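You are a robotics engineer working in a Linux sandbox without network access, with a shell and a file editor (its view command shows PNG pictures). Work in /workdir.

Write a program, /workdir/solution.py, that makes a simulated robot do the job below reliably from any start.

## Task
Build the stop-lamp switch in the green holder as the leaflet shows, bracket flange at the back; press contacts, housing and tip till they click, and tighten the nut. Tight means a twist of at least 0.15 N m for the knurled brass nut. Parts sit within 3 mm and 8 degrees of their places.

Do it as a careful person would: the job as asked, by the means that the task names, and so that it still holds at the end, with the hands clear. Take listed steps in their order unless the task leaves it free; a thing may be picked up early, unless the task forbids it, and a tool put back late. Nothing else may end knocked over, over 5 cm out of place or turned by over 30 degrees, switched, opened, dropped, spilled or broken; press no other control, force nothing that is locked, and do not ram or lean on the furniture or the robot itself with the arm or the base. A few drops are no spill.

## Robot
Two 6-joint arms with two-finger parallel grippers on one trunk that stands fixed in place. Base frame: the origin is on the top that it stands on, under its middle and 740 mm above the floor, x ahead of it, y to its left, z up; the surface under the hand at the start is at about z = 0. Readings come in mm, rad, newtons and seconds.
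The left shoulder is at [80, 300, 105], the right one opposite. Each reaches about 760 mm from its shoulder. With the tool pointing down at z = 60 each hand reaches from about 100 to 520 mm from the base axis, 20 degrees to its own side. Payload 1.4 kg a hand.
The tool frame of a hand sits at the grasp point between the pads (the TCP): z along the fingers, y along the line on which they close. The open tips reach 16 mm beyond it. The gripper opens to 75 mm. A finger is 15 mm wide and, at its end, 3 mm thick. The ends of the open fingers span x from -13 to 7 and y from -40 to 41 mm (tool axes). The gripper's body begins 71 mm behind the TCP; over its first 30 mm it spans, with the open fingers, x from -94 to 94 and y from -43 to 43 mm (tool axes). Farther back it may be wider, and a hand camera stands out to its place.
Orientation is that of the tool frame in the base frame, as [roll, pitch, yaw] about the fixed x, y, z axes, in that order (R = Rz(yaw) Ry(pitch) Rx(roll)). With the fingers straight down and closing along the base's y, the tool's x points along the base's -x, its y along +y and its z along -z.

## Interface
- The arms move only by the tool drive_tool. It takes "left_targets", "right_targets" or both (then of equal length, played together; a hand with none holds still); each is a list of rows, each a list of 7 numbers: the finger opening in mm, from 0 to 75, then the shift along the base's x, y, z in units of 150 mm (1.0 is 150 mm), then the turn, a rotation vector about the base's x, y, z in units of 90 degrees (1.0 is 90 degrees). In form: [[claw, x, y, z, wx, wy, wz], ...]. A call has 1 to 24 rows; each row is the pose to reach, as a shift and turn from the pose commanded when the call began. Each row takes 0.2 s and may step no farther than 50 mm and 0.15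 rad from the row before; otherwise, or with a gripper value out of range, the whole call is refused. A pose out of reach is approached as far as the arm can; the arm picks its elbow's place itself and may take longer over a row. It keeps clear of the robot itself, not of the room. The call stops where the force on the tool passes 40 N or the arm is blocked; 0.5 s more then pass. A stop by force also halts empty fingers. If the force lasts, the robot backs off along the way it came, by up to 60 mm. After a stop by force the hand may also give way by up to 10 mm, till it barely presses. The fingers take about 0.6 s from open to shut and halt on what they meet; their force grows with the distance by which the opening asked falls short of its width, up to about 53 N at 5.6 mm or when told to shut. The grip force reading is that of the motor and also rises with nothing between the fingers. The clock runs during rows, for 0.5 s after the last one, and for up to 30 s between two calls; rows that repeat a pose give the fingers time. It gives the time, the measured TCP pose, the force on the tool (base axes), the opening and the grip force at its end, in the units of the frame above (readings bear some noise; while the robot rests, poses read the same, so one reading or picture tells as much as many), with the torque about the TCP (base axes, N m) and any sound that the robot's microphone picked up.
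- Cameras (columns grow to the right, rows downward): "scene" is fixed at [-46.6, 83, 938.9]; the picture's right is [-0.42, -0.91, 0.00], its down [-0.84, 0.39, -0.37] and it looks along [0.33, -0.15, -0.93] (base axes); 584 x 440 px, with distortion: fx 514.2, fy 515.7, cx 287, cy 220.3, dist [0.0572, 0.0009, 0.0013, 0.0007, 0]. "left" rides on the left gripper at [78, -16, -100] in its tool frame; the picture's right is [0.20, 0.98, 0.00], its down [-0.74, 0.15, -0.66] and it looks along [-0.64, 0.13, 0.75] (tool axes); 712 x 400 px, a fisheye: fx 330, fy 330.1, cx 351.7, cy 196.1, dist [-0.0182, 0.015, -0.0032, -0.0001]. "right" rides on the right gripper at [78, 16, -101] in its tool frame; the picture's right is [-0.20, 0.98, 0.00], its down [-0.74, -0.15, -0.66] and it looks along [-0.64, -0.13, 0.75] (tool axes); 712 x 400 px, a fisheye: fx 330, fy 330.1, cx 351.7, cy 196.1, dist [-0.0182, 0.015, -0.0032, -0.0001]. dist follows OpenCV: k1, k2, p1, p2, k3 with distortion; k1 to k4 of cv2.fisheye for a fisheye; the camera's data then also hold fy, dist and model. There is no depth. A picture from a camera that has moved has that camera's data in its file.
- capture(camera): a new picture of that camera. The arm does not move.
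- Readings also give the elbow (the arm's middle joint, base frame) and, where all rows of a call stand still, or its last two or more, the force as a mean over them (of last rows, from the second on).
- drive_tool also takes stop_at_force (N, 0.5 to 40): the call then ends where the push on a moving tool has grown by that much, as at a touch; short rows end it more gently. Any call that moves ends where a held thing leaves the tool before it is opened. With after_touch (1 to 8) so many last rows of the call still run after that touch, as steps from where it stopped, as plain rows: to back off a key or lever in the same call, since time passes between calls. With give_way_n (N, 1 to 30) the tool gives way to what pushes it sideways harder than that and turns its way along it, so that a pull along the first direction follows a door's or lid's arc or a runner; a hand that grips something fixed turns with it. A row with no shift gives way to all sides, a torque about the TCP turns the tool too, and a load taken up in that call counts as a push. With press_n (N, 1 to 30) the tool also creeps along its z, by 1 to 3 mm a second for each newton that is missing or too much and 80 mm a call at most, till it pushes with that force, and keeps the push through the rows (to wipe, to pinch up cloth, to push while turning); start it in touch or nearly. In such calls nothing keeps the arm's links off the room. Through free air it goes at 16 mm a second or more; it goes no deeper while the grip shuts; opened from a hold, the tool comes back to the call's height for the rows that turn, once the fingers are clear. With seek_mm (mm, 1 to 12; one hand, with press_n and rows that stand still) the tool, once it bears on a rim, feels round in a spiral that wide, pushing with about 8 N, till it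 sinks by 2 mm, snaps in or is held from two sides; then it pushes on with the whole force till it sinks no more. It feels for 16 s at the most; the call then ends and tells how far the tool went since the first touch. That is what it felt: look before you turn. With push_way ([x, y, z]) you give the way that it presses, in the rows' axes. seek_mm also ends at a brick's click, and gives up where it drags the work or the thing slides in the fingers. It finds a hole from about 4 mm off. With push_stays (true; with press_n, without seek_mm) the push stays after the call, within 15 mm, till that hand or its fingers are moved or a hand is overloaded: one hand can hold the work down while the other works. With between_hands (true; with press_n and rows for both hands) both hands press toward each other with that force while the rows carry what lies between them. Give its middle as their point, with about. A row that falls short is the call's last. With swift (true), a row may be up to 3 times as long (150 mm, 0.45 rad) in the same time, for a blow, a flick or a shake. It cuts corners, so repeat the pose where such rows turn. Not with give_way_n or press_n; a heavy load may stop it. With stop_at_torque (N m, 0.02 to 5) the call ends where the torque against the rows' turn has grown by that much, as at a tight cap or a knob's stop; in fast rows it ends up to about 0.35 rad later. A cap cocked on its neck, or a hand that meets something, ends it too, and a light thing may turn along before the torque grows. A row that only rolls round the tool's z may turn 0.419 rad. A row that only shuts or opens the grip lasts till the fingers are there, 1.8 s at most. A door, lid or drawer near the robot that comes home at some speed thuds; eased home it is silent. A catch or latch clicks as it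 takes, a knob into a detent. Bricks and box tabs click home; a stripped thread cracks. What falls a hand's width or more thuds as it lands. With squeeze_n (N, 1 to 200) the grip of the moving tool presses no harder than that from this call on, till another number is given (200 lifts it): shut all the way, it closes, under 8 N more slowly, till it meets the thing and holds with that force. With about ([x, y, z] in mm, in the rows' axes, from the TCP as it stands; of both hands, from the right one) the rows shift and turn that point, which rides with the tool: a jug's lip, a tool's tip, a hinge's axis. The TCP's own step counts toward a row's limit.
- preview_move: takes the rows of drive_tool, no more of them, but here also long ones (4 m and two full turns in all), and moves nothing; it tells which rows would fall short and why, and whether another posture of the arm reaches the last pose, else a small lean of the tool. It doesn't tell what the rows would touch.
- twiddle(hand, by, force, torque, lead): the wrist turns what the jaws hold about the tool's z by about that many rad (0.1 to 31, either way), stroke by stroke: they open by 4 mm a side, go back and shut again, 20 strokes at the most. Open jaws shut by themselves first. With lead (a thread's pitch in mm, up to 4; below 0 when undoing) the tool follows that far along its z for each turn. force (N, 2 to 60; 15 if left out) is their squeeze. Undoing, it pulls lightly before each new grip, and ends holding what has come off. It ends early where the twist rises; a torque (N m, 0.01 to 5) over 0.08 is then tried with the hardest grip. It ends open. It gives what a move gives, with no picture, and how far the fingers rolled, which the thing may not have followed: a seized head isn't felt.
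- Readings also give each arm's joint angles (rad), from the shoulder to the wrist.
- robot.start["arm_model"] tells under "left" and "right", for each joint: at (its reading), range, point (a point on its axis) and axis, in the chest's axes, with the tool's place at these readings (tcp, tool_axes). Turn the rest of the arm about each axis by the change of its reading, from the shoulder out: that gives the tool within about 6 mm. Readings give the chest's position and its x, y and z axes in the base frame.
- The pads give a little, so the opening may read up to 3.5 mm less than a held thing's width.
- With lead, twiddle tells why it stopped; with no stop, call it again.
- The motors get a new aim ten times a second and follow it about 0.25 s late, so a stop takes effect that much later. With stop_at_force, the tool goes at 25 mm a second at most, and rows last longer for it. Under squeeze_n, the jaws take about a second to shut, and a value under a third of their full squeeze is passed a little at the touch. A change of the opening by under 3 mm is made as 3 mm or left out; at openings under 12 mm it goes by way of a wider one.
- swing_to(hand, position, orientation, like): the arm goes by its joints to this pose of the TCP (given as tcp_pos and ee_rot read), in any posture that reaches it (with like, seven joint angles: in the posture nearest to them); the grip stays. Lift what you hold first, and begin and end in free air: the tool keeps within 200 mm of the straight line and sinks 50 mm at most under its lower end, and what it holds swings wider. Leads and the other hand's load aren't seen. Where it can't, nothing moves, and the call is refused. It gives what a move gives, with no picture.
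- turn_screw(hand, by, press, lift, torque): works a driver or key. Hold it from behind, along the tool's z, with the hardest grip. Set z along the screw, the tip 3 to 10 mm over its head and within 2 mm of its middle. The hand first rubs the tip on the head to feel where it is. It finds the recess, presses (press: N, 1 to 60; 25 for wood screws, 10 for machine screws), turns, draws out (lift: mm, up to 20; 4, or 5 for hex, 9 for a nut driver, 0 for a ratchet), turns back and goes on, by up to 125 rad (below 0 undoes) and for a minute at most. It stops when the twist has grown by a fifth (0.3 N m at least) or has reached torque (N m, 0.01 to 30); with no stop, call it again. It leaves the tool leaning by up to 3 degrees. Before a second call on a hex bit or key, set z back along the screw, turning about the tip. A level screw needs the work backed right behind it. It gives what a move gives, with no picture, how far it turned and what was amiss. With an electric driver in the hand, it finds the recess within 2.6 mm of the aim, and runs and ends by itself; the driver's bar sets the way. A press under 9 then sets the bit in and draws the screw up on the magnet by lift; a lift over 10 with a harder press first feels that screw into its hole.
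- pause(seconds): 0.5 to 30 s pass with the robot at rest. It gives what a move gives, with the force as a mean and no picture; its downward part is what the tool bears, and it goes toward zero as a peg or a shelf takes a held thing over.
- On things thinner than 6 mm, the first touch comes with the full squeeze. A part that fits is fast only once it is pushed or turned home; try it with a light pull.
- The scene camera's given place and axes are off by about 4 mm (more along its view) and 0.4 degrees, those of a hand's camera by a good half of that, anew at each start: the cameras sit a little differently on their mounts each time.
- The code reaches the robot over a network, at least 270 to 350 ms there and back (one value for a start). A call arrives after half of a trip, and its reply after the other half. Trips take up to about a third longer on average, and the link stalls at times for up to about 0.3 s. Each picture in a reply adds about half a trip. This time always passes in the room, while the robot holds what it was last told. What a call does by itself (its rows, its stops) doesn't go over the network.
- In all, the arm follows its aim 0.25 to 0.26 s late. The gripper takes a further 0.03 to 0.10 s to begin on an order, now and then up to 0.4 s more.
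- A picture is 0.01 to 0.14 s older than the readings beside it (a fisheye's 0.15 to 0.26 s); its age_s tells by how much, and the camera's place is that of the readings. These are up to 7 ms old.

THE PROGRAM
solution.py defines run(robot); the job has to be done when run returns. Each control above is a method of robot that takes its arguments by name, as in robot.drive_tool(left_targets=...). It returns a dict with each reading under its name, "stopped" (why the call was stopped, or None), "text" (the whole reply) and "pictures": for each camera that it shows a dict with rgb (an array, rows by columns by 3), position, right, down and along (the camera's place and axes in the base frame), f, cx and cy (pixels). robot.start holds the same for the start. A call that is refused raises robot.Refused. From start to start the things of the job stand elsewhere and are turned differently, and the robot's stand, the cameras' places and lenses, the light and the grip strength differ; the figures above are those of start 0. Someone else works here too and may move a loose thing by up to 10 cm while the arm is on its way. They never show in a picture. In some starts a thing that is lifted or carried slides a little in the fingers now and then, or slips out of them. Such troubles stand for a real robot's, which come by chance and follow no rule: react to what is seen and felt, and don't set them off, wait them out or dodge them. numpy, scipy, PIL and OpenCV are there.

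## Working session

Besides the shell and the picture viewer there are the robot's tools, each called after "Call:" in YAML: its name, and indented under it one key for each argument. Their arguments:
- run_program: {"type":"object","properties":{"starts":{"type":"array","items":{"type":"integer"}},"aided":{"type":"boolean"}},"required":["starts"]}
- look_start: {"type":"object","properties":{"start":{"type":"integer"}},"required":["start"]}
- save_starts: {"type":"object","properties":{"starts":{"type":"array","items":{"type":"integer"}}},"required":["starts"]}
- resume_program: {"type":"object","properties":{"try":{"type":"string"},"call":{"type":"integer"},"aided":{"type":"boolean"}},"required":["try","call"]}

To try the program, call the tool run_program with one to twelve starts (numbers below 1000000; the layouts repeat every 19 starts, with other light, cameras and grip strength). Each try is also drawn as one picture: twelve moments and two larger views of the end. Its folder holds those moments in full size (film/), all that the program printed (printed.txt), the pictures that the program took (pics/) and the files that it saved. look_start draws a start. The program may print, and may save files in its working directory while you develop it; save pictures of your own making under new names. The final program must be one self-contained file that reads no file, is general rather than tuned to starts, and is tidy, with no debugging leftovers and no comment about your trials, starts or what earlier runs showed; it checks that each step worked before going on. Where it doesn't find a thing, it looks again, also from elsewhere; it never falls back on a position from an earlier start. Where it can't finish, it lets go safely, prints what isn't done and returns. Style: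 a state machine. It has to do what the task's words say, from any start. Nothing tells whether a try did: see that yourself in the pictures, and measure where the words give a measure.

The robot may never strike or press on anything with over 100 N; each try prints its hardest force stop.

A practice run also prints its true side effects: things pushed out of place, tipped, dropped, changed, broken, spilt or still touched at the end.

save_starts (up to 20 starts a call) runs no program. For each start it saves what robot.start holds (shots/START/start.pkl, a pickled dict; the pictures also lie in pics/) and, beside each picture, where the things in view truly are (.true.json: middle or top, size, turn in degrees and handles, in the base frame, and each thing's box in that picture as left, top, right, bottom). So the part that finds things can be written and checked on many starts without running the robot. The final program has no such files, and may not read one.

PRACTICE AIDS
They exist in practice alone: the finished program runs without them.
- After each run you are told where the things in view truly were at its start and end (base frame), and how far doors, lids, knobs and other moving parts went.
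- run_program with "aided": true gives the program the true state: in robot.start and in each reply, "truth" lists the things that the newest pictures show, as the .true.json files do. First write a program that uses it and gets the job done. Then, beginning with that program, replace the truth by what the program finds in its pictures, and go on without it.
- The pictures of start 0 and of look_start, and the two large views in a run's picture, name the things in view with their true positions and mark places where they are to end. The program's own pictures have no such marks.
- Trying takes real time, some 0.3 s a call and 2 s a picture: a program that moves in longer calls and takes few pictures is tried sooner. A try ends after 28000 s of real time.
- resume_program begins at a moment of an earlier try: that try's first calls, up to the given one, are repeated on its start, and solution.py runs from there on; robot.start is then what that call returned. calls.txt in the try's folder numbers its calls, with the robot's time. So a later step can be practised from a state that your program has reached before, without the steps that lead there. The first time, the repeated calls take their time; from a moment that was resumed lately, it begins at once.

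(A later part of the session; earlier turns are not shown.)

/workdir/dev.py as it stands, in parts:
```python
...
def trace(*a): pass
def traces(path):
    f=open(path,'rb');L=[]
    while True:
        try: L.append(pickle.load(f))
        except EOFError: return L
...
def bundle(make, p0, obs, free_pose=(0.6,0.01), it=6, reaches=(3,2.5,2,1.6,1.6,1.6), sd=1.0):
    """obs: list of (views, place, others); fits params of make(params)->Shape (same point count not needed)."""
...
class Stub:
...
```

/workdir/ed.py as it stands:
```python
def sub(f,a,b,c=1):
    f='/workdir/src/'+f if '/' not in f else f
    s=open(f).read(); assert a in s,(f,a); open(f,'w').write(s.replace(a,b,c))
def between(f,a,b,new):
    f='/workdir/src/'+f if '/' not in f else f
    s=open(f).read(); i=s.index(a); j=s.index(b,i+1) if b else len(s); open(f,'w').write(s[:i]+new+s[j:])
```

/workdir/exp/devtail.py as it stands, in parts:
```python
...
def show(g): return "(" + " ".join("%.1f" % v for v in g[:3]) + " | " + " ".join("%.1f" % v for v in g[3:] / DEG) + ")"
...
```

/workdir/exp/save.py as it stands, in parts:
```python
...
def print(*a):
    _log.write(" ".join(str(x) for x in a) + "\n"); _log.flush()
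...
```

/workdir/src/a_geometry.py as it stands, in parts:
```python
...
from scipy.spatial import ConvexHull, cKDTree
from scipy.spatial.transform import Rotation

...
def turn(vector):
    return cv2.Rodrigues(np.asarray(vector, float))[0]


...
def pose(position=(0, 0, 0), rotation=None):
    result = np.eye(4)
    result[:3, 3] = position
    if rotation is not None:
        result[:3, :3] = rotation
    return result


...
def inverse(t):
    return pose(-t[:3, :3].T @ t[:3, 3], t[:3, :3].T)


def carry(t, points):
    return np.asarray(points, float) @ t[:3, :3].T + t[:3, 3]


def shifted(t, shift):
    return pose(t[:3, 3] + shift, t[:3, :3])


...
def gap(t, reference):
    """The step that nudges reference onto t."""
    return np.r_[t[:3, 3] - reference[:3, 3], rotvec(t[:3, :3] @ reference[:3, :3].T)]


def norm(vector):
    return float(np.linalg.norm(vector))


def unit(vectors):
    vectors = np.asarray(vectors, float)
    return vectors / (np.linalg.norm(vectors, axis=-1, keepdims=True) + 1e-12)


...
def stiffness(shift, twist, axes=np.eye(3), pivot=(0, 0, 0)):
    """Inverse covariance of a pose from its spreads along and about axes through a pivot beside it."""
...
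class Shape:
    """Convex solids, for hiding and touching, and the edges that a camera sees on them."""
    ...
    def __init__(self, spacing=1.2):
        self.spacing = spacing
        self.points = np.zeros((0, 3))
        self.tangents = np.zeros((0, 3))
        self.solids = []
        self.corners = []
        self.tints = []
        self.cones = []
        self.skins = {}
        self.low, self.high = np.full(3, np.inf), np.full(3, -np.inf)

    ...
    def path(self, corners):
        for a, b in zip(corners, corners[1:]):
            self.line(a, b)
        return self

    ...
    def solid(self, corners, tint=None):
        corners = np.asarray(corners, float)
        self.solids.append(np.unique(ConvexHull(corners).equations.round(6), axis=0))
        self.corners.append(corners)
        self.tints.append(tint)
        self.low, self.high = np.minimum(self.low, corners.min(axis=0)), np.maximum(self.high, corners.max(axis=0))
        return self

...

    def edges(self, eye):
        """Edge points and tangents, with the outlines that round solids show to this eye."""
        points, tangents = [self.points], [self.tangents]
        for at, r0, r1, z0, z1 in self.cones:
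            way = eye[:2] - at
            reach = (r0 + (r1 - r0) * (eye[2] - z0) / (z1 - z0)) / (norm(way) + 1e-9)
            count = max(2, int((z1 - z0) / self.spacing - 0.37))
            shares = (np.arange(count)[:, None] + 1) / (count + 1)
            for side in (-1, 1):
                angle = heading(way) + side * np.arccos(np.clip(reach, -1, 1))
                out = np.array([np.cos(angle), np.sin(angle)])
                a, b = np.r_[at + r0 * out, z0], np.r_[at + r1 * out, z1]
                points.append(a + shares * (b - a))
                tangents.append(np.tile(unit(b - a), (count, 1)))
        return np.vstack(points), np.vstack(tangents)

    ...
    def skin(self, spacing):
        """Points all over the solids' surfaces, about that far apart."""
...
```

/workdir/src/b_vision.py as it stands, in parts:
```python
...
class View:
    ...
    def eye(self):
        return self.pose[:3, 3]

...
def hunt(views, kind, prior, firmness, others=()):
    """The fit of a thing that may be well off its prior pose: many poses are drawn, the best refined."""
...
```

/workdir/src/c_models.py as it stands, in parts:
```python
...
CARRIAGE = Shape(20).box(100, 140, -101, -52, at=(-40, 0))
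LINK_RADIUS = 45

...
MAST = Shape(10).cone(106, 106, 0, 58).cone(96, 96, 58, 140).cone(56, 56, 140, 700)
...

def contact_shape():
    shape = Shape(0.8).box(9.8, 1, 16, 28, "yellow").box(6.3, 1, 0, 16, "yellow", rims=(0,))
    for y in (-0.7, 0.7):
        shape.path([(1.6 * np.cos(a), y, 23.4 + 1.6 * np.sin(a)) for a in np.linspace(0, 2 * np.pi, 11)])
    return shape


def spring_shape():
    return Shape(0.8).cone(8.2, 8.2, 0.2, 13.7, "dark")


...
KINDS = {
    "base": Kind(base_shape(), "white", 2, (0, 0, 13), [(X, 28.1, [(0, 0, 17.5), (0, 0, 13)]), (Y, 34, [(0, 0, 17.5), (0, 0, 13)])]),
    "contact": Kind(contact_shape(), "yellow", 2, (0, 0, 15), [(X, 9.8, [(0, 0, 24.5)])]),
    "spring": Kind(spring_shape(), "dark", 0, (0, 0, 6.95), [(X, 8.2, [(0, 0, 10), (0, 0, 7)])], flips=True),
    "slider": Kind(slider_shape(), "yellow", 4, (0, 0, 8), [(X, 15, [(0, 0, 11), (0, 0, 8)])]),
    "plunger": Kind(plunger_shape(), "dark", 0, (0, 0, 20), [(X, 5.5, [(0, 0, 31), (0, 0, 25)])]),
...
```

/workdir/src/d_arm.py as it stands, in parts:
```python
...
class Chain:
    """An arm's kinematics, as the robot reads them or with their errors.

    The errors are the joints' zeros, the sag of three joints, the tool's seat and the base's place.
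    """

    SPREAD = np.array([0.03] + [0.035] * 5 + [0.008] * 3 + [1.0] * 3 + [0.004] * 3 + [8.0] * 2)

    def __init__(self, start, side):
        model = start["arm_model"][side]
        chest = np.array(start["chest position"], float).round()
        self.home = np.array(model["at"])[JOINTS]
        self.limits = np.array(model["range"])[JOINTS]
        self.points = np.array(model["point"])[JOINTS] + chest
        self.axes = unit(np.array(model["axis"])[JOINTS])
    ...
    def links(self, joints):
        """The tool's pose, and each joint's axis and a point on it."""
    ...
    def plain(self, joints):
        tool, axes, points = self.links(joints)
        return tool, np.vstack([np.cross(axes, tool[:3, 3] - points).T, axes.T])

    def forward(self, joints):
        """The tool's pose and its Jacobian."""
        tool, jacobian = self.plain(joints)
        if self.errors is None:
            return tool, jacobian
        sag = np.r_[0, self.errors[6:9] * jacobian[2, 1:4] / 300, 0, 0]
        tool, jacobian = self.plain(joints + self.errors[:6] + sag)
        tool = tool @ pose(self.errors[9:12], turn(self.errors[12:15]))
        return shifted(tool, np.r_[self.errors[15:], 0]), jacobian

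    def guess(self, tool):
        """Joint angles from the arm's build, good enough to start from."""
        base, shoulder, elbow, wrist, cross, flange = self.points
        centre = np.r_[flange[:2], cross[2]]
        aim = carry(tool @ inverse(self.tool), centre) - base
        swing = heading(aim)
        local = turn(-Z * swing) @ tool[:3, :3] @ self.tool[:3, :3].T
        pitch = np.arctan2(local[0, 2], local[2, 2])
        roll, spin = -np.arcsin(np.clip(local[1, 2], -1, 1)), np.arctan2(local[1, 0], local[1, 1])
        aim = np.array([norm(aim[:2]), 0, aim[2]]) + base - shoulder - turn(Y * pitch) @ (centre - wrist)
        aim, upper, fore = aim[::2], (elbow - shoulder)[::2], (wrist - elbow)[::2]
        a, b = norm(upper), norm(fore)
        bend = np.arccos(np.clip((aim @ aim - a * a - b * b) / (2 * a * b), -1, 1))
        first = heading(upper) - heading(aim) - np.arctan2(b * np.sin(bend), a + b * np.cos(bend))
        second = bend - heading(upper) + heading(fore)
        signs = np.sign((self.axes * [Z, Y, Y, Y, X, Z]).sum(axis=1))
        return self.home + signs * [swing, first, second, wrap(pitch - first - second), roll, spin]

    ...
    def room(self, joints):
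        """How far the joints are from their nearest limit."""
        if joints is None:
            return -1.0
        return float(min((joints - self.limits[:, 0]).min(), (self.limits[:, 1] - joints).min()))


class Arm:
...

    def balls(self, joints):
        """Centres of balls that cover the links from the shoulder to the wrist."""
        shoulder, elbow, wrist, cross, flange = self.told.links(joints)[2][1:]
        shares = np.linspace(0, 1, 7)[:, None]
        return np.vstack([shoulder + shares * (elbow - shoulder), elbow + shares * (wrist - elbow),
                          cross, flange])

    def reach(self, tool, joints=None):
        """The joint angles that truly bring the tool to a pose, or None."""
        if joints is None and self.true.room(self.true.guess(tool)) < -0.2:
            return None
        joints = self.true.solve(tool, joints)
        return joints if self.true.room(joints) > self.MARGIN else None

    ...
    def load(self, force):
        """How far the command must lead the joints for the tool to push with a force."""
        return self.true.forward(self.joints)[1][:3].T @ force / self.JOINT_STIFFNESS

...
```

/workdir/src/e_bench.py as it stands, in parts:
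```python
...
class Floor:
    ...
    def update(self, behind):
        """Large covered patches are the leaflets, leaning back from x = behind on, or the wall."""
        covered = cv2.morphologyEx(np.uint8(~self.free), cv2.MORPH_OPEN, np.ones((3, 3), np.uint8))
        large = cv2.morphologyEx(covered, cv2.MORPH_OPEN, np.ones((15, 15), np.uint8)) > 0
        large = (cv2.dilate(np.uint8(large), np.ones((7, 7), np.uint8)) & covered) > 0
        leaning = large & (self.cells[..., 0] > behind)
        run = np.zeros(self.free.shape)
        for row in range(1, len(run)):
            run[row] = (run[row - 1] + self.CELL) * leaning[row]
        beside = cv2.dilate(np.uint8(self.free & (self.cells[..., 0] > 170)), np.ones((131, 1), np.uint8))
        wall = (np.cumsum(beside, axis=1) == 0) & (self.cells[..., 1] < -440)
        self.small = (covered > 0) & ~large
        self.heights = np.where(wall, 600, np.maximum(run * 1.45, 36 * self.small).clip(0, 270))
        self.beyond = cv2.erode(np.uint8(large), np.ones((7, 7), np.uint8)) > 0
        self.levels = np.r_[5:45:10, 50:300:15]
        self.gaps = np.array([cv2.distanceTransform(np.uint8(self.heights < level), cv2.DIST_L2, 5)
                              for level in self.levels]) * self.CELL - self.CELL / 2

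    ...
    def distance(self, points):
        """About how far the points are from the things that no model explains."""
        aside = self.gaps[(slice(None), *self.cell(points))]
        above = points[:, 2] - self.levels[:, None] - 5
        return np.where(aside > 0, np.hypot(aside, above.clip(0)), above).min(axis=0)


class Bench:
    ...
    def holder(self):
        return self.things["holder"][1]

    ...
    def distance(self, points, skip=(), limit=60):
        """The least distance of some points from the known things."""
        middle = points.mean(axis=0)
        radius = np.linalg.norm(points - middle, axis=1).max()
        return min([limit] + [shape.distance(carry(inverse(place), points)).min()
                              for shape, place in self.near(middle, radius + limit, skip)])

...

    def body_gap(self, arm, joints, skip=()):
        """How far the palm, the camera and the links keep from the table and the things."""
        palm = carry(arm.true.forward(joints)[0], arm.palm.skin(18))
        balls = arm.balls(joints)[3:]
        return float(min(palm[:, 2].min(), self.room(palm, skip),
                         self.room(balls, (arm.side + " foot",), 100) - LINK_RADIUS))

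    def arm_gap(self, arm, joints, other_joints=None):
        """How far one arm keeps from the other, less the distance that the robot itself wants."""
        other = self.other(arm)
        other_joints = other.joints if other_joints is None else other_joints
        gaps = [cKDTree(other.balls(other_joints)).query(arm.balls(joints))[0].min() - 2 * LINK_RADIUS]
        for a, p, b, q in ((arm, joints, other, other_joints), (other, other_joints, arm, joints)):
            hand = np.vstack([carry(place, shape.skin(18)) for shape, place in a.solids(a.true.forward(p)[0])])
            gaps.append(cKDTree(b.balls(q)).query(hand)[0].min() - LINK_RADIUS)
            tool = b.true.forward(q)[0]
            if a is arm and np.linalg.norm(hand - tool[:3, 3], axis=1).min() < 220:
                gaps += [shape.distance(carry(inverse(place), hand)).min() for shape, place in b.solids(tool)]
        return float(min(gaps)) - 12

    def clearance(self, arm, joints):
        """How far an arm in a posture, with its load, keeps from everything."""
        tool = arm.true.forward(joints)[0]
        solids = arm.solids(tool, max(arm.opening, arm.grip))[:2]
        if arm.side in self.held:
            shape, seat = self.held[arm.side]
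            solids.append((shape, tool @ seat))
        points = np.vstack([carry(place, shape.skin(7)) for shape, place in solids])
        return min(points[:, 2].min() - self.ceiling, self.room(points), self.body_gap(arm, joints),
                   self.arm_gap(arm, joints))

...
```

View /workdir/v/a.png

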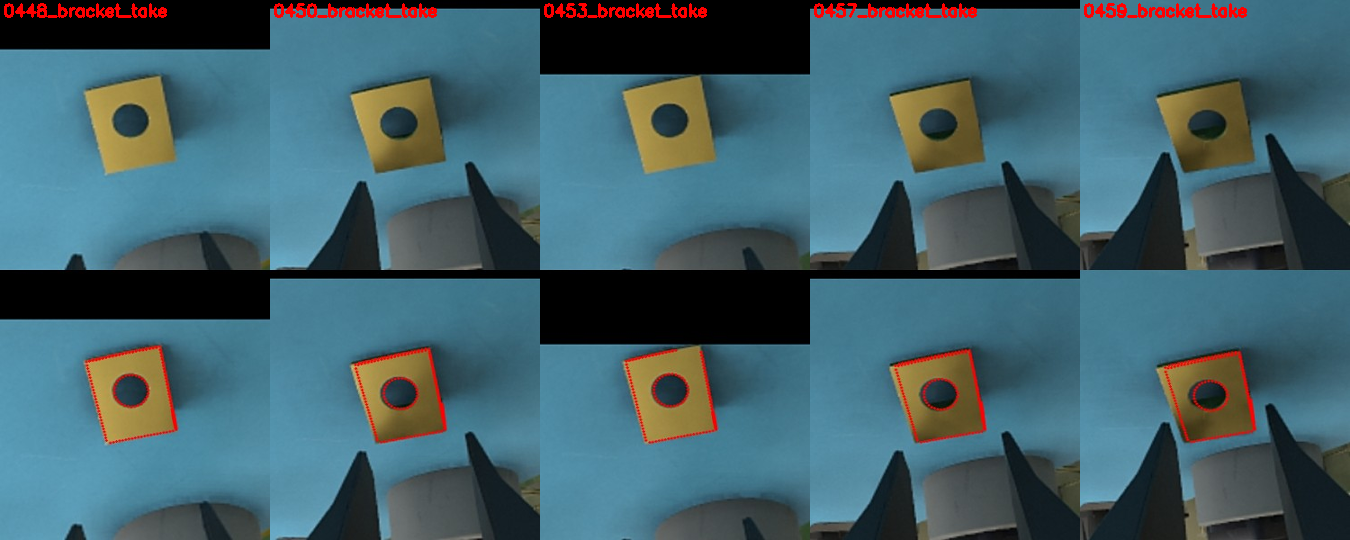

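```bash
cd /workdir
cat > p.py <<'E'
from ed import *
# --- arm geometry
between('d_arm.py','    def forward(self, joints):','    def guess(self','''    def actual(self, joints):
        """The angles at which the joints truly stand."""
        sag = self.errors[6:9] * self.plain(joints)[1][2, 1:4] / 300
        return joints + self.errors[:6] + np.r_[0, sag, 0, 0]

    def forward(self, joints):
        """The tool's pose and its Jacobian."""
        if self.errors is None:
            return self.plain(joints)
        tool, jacobian = self.plain(self.actual(joints))
        tool = tool @ pose(self.errors[9:12], turn(self.errors[12:15]))
        return shifted(tool, np.r_[self.errors[15:], 0]), jacobian

''')
sub('d_arm.py','[1.0] * 3 + [0.004] * 3','[1.0, 1.0, 2.0] + [0.005] * 3')
between('d_arm.py','    def balls(self, joints):','    def reach(self','''    def balls(self, joints):
        """Centres of the balls, with BALL_RADII, that cover the links from the shoulder to the wrist."""
        _, axes, points = self.true.links(self.true.actual(joints))
        shoulder, elbow, wrist, cross, flange = points[1:] + np.r_[self.true.errors[15:], 0]
        ahead = unit(wrist - elbow)
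        crest = elbow + 30 * ahead + 55 * np.cross(ahead, axes[2])
        shares = np.linspace(0, 1, 6)[:, None]
        return np.vstack([shoulder + shares * (elbow - shoulder), crest + shares * (wrist - crest),
                          cross, cross - 36 * self.sign * axes[4], flange])

''')
sub('c_models.py','LINK_RADIUS = 45','BALL_RADII = np.array([50, 42, 42, 42, 50, 70, 66, 50, 45, 45, 45, 48, 46, 48, 42])')
between('e_bench.py','    def body_gap(self','    def clearance(self','''    def body_gap(self, arm, joints, skip=()):
        """How far the palm, the camera and the links keep from the table and the things."""
        palm = carry(arm.true.forward(joints)[0], arm.palm.skin(18))
        balls = arm.balls(joints)[3:]
        gaps = [self.floor.distance(balls), MAST.distance(balls)]
        return float(min(palm[:, 2].min(), self.room(palm, skip), (np.array(gaps) - BALL_RADII[3:]).min()))

    def arm_gap(self, arm, joints, other_joints=None):
        """How far one arm keeps from the other, less the distance that the robot itself wants."""
        other = self.other(arm)
        postures = [(arm, joints), (other, other.joints if other_joints is None else other_joints)]
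        balls = [a.balls(q) for a, q in postures]
        solids = [a.solids(a.true.forward(q)[0]) for a, q in postures]
        hands = [np.vstack([carry(place, shape.skin(18)) for shape, place in hand]) for hand in solids]
        gaps = [(cdist(*balls) - BALL_RADII - BALL_RADII[:, None]).min()]
        gaps += [(cdist(hand, centres) - BALL_RADII).min() for hand, centres in zip(hands, balls[::-1])]
        if np.linalg.norm(hands[0] - solids[1][-1][1][:3, 3], axis=1).min() < 220:
            gaps += [shape.distance(carry(inverse(place), hands[0])).min() for shape, place in solids[1]]
        return float(min(gaps)) - 12

''')
sub('a_geometry.py','from scipy.spatial.transform','from scipy.spatial.distance import cdist\nfrom scipy.spatial.transform')
sub('e_bench.py','''        wall = (np.cumsum(beside, axis=1) == 0) & (self.cells[..., 1] < -440)
''','''        wall = np.roll(np.cumsum(beside, axis=1) == 0, 2, axis=1) & (self.cells[..., 1] < -440)
        wall[:, :2] = True
''')
# --- sheets
sub('a_geometry.py','        self.cones = []\n','        self.cones, self.sheets = [], []\n')
sub('a_geometry.py','''    def edges(self, eye):
        """Edge points and tangents, with the outlines that round solids show to this eye."""
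        points, tangents = [self.points], [self.tangents]
''','''    def sheet(self, corners, thickness):
        """The rim of a thin plate in the plane y = 0, with the plate on the right of the way."""
        self.sheets.append((Shape(self.spacing).path([(x, 0, z) for x, z in corners]), thickness))
        return self

    def edges(self, eye):
        """Edge points and tangents, with the outlines that thin and round solids show to this eye."""
        points, tangents = [self.points], [self.tangents]
        for rim, thickness in self.sheets:
            facing = (np.cross(rim.tangents, Y) * (eye - rim.points)).sum(axis=1)
            points.append(rim.points - np.outer(np.sign(facing * eye[1]), Y) * thickness / 2)
            tangents.append(rim.tangents)
''')
between('c_models.py','def contact_shape():','def spring_shape','''def contact_shape():
    side = [(4.9, 28), (4.9, 16), (3.15, 16), (3.15, 0)]
    shape = Shape(0.8).sheet(side + [(-x, z) for x, z in side[::-1]] + side[:1], 1)
    shape.sheet([(1.6 * np.cos(a), 23.4 + 1.6 * np.sin(a)) for a in np.linspace(0, 2 * np.pi, 11)], 1)
    for half, low, high in ((4.9, 16, 28), (3.15, 0, 16)):
        shape.solid(list(itertools.product((-half, half), (-0.5, 0.5), (low, high))), "yellow")
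    return shape


''')
E
python3 p.py; head -20 src/a_geometry.py; cat > t4.py <<'E'
from dev import *
import glob
for s,c in ((22,213),(24,204),(25,518)):
    job=load(sorted(glob.glob(f"runs/021_start{s}/ck/*_recover.pkl"),key=lambda f:abs(int(f.split('/')[-1][:4])-c))[0],Stub())['job']
    b=job.bench;a=b.right; b.floor.update(b.holder[0,3]+50)
    w=b.floor.heights[100]>500
    print(s,'wall',b.floor.cells[100][w][:,1].max(),'body',b.body_gap(a,a.joints),'arm',b.arm_gap(a,a.joints)+12,(a.balls(a.joints)[-2]-a.balls(a.joints)[-3]).round(0),(b.left.balls(b.left.joints)[-2]-b.left.balls(b.left.joints)[-3]).round(0))
for s,c in ((22,270),(22,374)):
    t=[t for t in traces(f"runs/021_start{s}/trace.pkl") if t['call']==c][0]
    job=load(f"runs/021_start22/ck/0215_leftcontact_audit.pkl",Stub())['job'];b=job.bench;a=b.right;b.floor.update(b.holder[0,3]+50)
    print(c,min(b.body_gap(a,q) for q in t['batch']))
def make(p):
    w,top,sh,hz,hr,bw,t=p
    side=[(w,top),(w,sh),(bw,sh),(bw,0)]
    S=Shape(0.8).sheet(side+[(-x,z) for x,z in side[::-1]]+side[:1],t).sheet([(hr*np.cos(a),hz+hr*np.sin(a)) for a in np.linspace(0,2*np.pi,11)],t)
    for half,lo,hi in ((w,sh,top),(bw,0,sh)): S.solid(list(itertools.product((-half,half),(-t/2,t/2),(lo,hi))),'yellow')
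    return S
obs=[];obs2=[]
for s in range(20,26):
    job=load(f"runs/021_start{s}/ck/0068_base_find.pkl",Stub())['job'] if s!=99 else None
    for f in sorted(glob.glob(f"runs/021_start{s}/snap/*contact_insert.pkl"))+sorted(glob.glob(f"runs/021_start{s}/snap/*contact_align.pkl")):
        d=load(f)
        if len(d['views'])==2:
            oth=list(d['things'].values()); P=d['part'][1]; K=KINDS['contact']
            fit=hunt(d['views'],K,P,stiffness(0.7,[0.04,0.04,0.12]),oth); obs.append((d['views'],fit.pose,oth))
            print(s,f[-28:],round(fit.agreement,2),show(gap(fit.pose,P)))
bundle(make,[4.9,28,16,23.4,1.6,3.15,1],obs,(1,0.04))
E
python3 t4.py
```

```text
"""Builds the stop-lamp switch in the green holder, step by step as on the leaflet.

The right hand assembles. The left hand is a second eye and fetches parts that lie too far
left. The arms' readings are some degrees off, so every pose that matters is measured by
fitting edge models of the fixtures, the parts and the fingers to the hand cameras' pictures.
Lengths are in mm, angles in rad, and poses are 4 x 4 matrices in the base frame.
"""
import functools
import itertools

import cv2
import numpy as np
from scipy.optimize import least_squares
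from scipy.spatial import ConvexHull, cKDTree
from scipy.spatial.distance import cdist
from scipy.spatial.transform import Rotation

DEG = np.pi / 180
X, Y, Z = np.eye(3)

22 wall -444 body 60.0 arm -26.921378091283373 [26. 25.  1.] [ 28. -23.   1.]
24 wall -472 body 2.315240927630775 arm 307.2870886763438 [ 32. -17.  -0.] [ 29. -21.  -0.]
25 wall -444 body -26.81877063004822 arm 289.87209072859014 [-14.  33.   6.] [33. 14. -0.]
270 60.0
374 60.0
20 0130_rightcontact_insert.pkl 0.93 (0.0 -0.1 0.0 | -0.3 0.1 0.7)
20 /0175_leftcontact_insert.pkl 0.89 (0.0 0.3 -0.4 | -0.0 0.2 -2.8)
20 /0126_rightcontact_align.pkl 0.87 (0.0 0.0 0.0 | 0.1 -0.1 0.2)
20 p/0171_leftcontact_align.pkl 0.84 (0.1 0.1 -0.2 | 0.4 -0.4 -0.4)
21 0136_rightcontact_insert.pkl 0.9 (0.1 0.1 0.0 | 0.4 -0.2 -6.2)
21 0153_rightcontact_insert.pkl 0.82 (0.1 0.0 -0.0 | 0.0 -0.4 -6.3)
21 0170_rightcontact_insert.pkl 0.91 (0.1 0.1 -0.0 | 0.5 -0.1 -4.4)
21 0247_rightcontact_insert.pkl 0.48 (-0.0 0.2 -0.1 | -0.6 0.3 -1.7)
21 0258_rightcontact_insert.pkl 0.47 (-0.2 0.1 -0.1 | 0.3 0.7 -1.4)
21 0274_rightcontact_insert.pkl 0.43 (0.0 -0.0 -0.0 | -0.2 -0.3 0.1)
21 /0132_rightcontact_align.pkl 0.9 (0.1 0.2 0.1 | 0.3 -0.4 -6.6)
21 /0149_rightcontact_align.pkl 0.91 (0.1 0.1 -0.0 | -0.1 -0.4 -6.5)
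21 /0166_rightcontact_align.pkl 0.89 (0.1 0.2 0.0 | 0.5 -0.2 -7.0)
21 /0243_rightcontact_align.pkl 0.49 (0.0 0.1 -0.1 | -0.1 -0.2 -1.0)
21 /0270_rightcontact_align.pkl 0.43 (-0.3 -1.1 0.4 | 0.7 -0.0 3.4)
22 0184_rightcontact_insert.pkl 0.91 (0.0 -0.0 -0.0 | 0.0 -0.3 0.1)
22 /0180_rightcontact_align.pkl 0.91 (0.1 0.0 0.1 | 0.2 -0.4 0.6)
24 0128_rightcontact_insert.pkl 0.85 (0.1 0.1 -0.0 | 0.3 -0.2 -3.0)
24 /0242_leftcontact_insert.pkl 0.7 (0.1 -0.1 -0.1 | 0.3 -0.5 -0.5)
24 /0124_rightcontact_align.pkl 0.92 (0.1 0.1 0.0 | 0.2 -0.1 -3.8)
24 p/0238_leftcontact_align.pkl 0.85 (0.1 0.1 -0.1 | 0.3 -0.7 -1.9)
25 0133_rightcontact_insert.pkl 0.89 (0.1 -0.0 -0.0 | -0.1 -0.0 0.6)
25 /0180_leftcontact_insert.pkl 0.94 (0.1 0.0 0.0 | 0.1 0.3 -1.9)
25 /0129_rightcontact_align.pkl 0.93 (0.0 -0.1 0.2 | -0.2 -0.0 1.5)
25 p/0176_leftcontact_align.pkl 0.91 (-0.0 -0.2 0.4 | -0.0 0.4 -1.0)
params [ 4.43 28.04 16.29 23.81  1.43  3.04  1.12] 
    sd [0.2  0.14 0.28 0.2  0.11 0.02 0.09] agree 0.81
```

```bash
cd /workdir && ls && wc -l src/* && cat exp/cfg.py
```

```text
__pycache__
bak
build.sh
cal1.pkl
cal1.py
cal2.py
cal3.py
cal4.py
cal5.py
dev.py
ed.py
exp
fake.py
finger.pkl
kin.py
lg
p.py
pics
runs
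sheet.py
shots
solution.py
src
start0
t.py
t2.py
t3.py
t4.py
tools.py
v
views.pkl
   236 src/a_geometry.py
   379 src/b_vision.py
   229 src/c_models.py
   338 src/d_arm.py
   252 src/e_bench.py
   242 src/f_find.py
   198 src/g_plan.py
   100 src/h_setup.py
   597 src/i_job.py
  2571 total
resume = "/workdir/runs/021_start20/ck/0068_base_find.pkl"
def hook(job):
    b = job.bench; L, R = b.left, b.right
    out = []
    def eye_pose(eye, target):
        best = None
        for spin in np.arange(-120, 121, 10) * DEG:
            for lean in np.arange(0, 90, 8) * DEG:
                for tilt in np.arange(-70, 71, 14) * DEG:
                    rot = L.attitude(eye, spin, lean, tilt); tool = pose(eye - rot @ L.mount[:3, 3], rot)
                    d = unit(carry(inverse(tool @ L.mount), target))
                    c = angle_between(d, unit(np.array([0, -0.2, 1.0])))
                    if c < 0.2 and (best is None or c < best[0]):
                        q = L.reach(tool)
                        if q is not None and b.clearance(L, q) > 20: best = (c, q)
    for rq, eye, tgt in ((np.array([0, 0.1, 1.6, 1.44, 1.57, 0]), [300, 170, 300], [250, -300, 280]),
                         (np.array([0, 0.1, 1.2, 0.6, 1.57, 0]), [300, 170, 300], [250, -300, 280]),
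                         (np.array([0.9, -0.2, 1.9, 1.44, 1.57, 0]), [380, 190, 330], [200, -130, 300])):
        note(b.go(R, rq)); q = eye_pose(np.array(eye, float), np.array(tgt, float)); note(q)
        if q is not None and b.go(L, q): out.append((b.look(L), R.joints, R.true))
        out.append((b.look_from_above(), R.joints, R.true))
    dump(out, "arm.pkl")
    raise Done()
```

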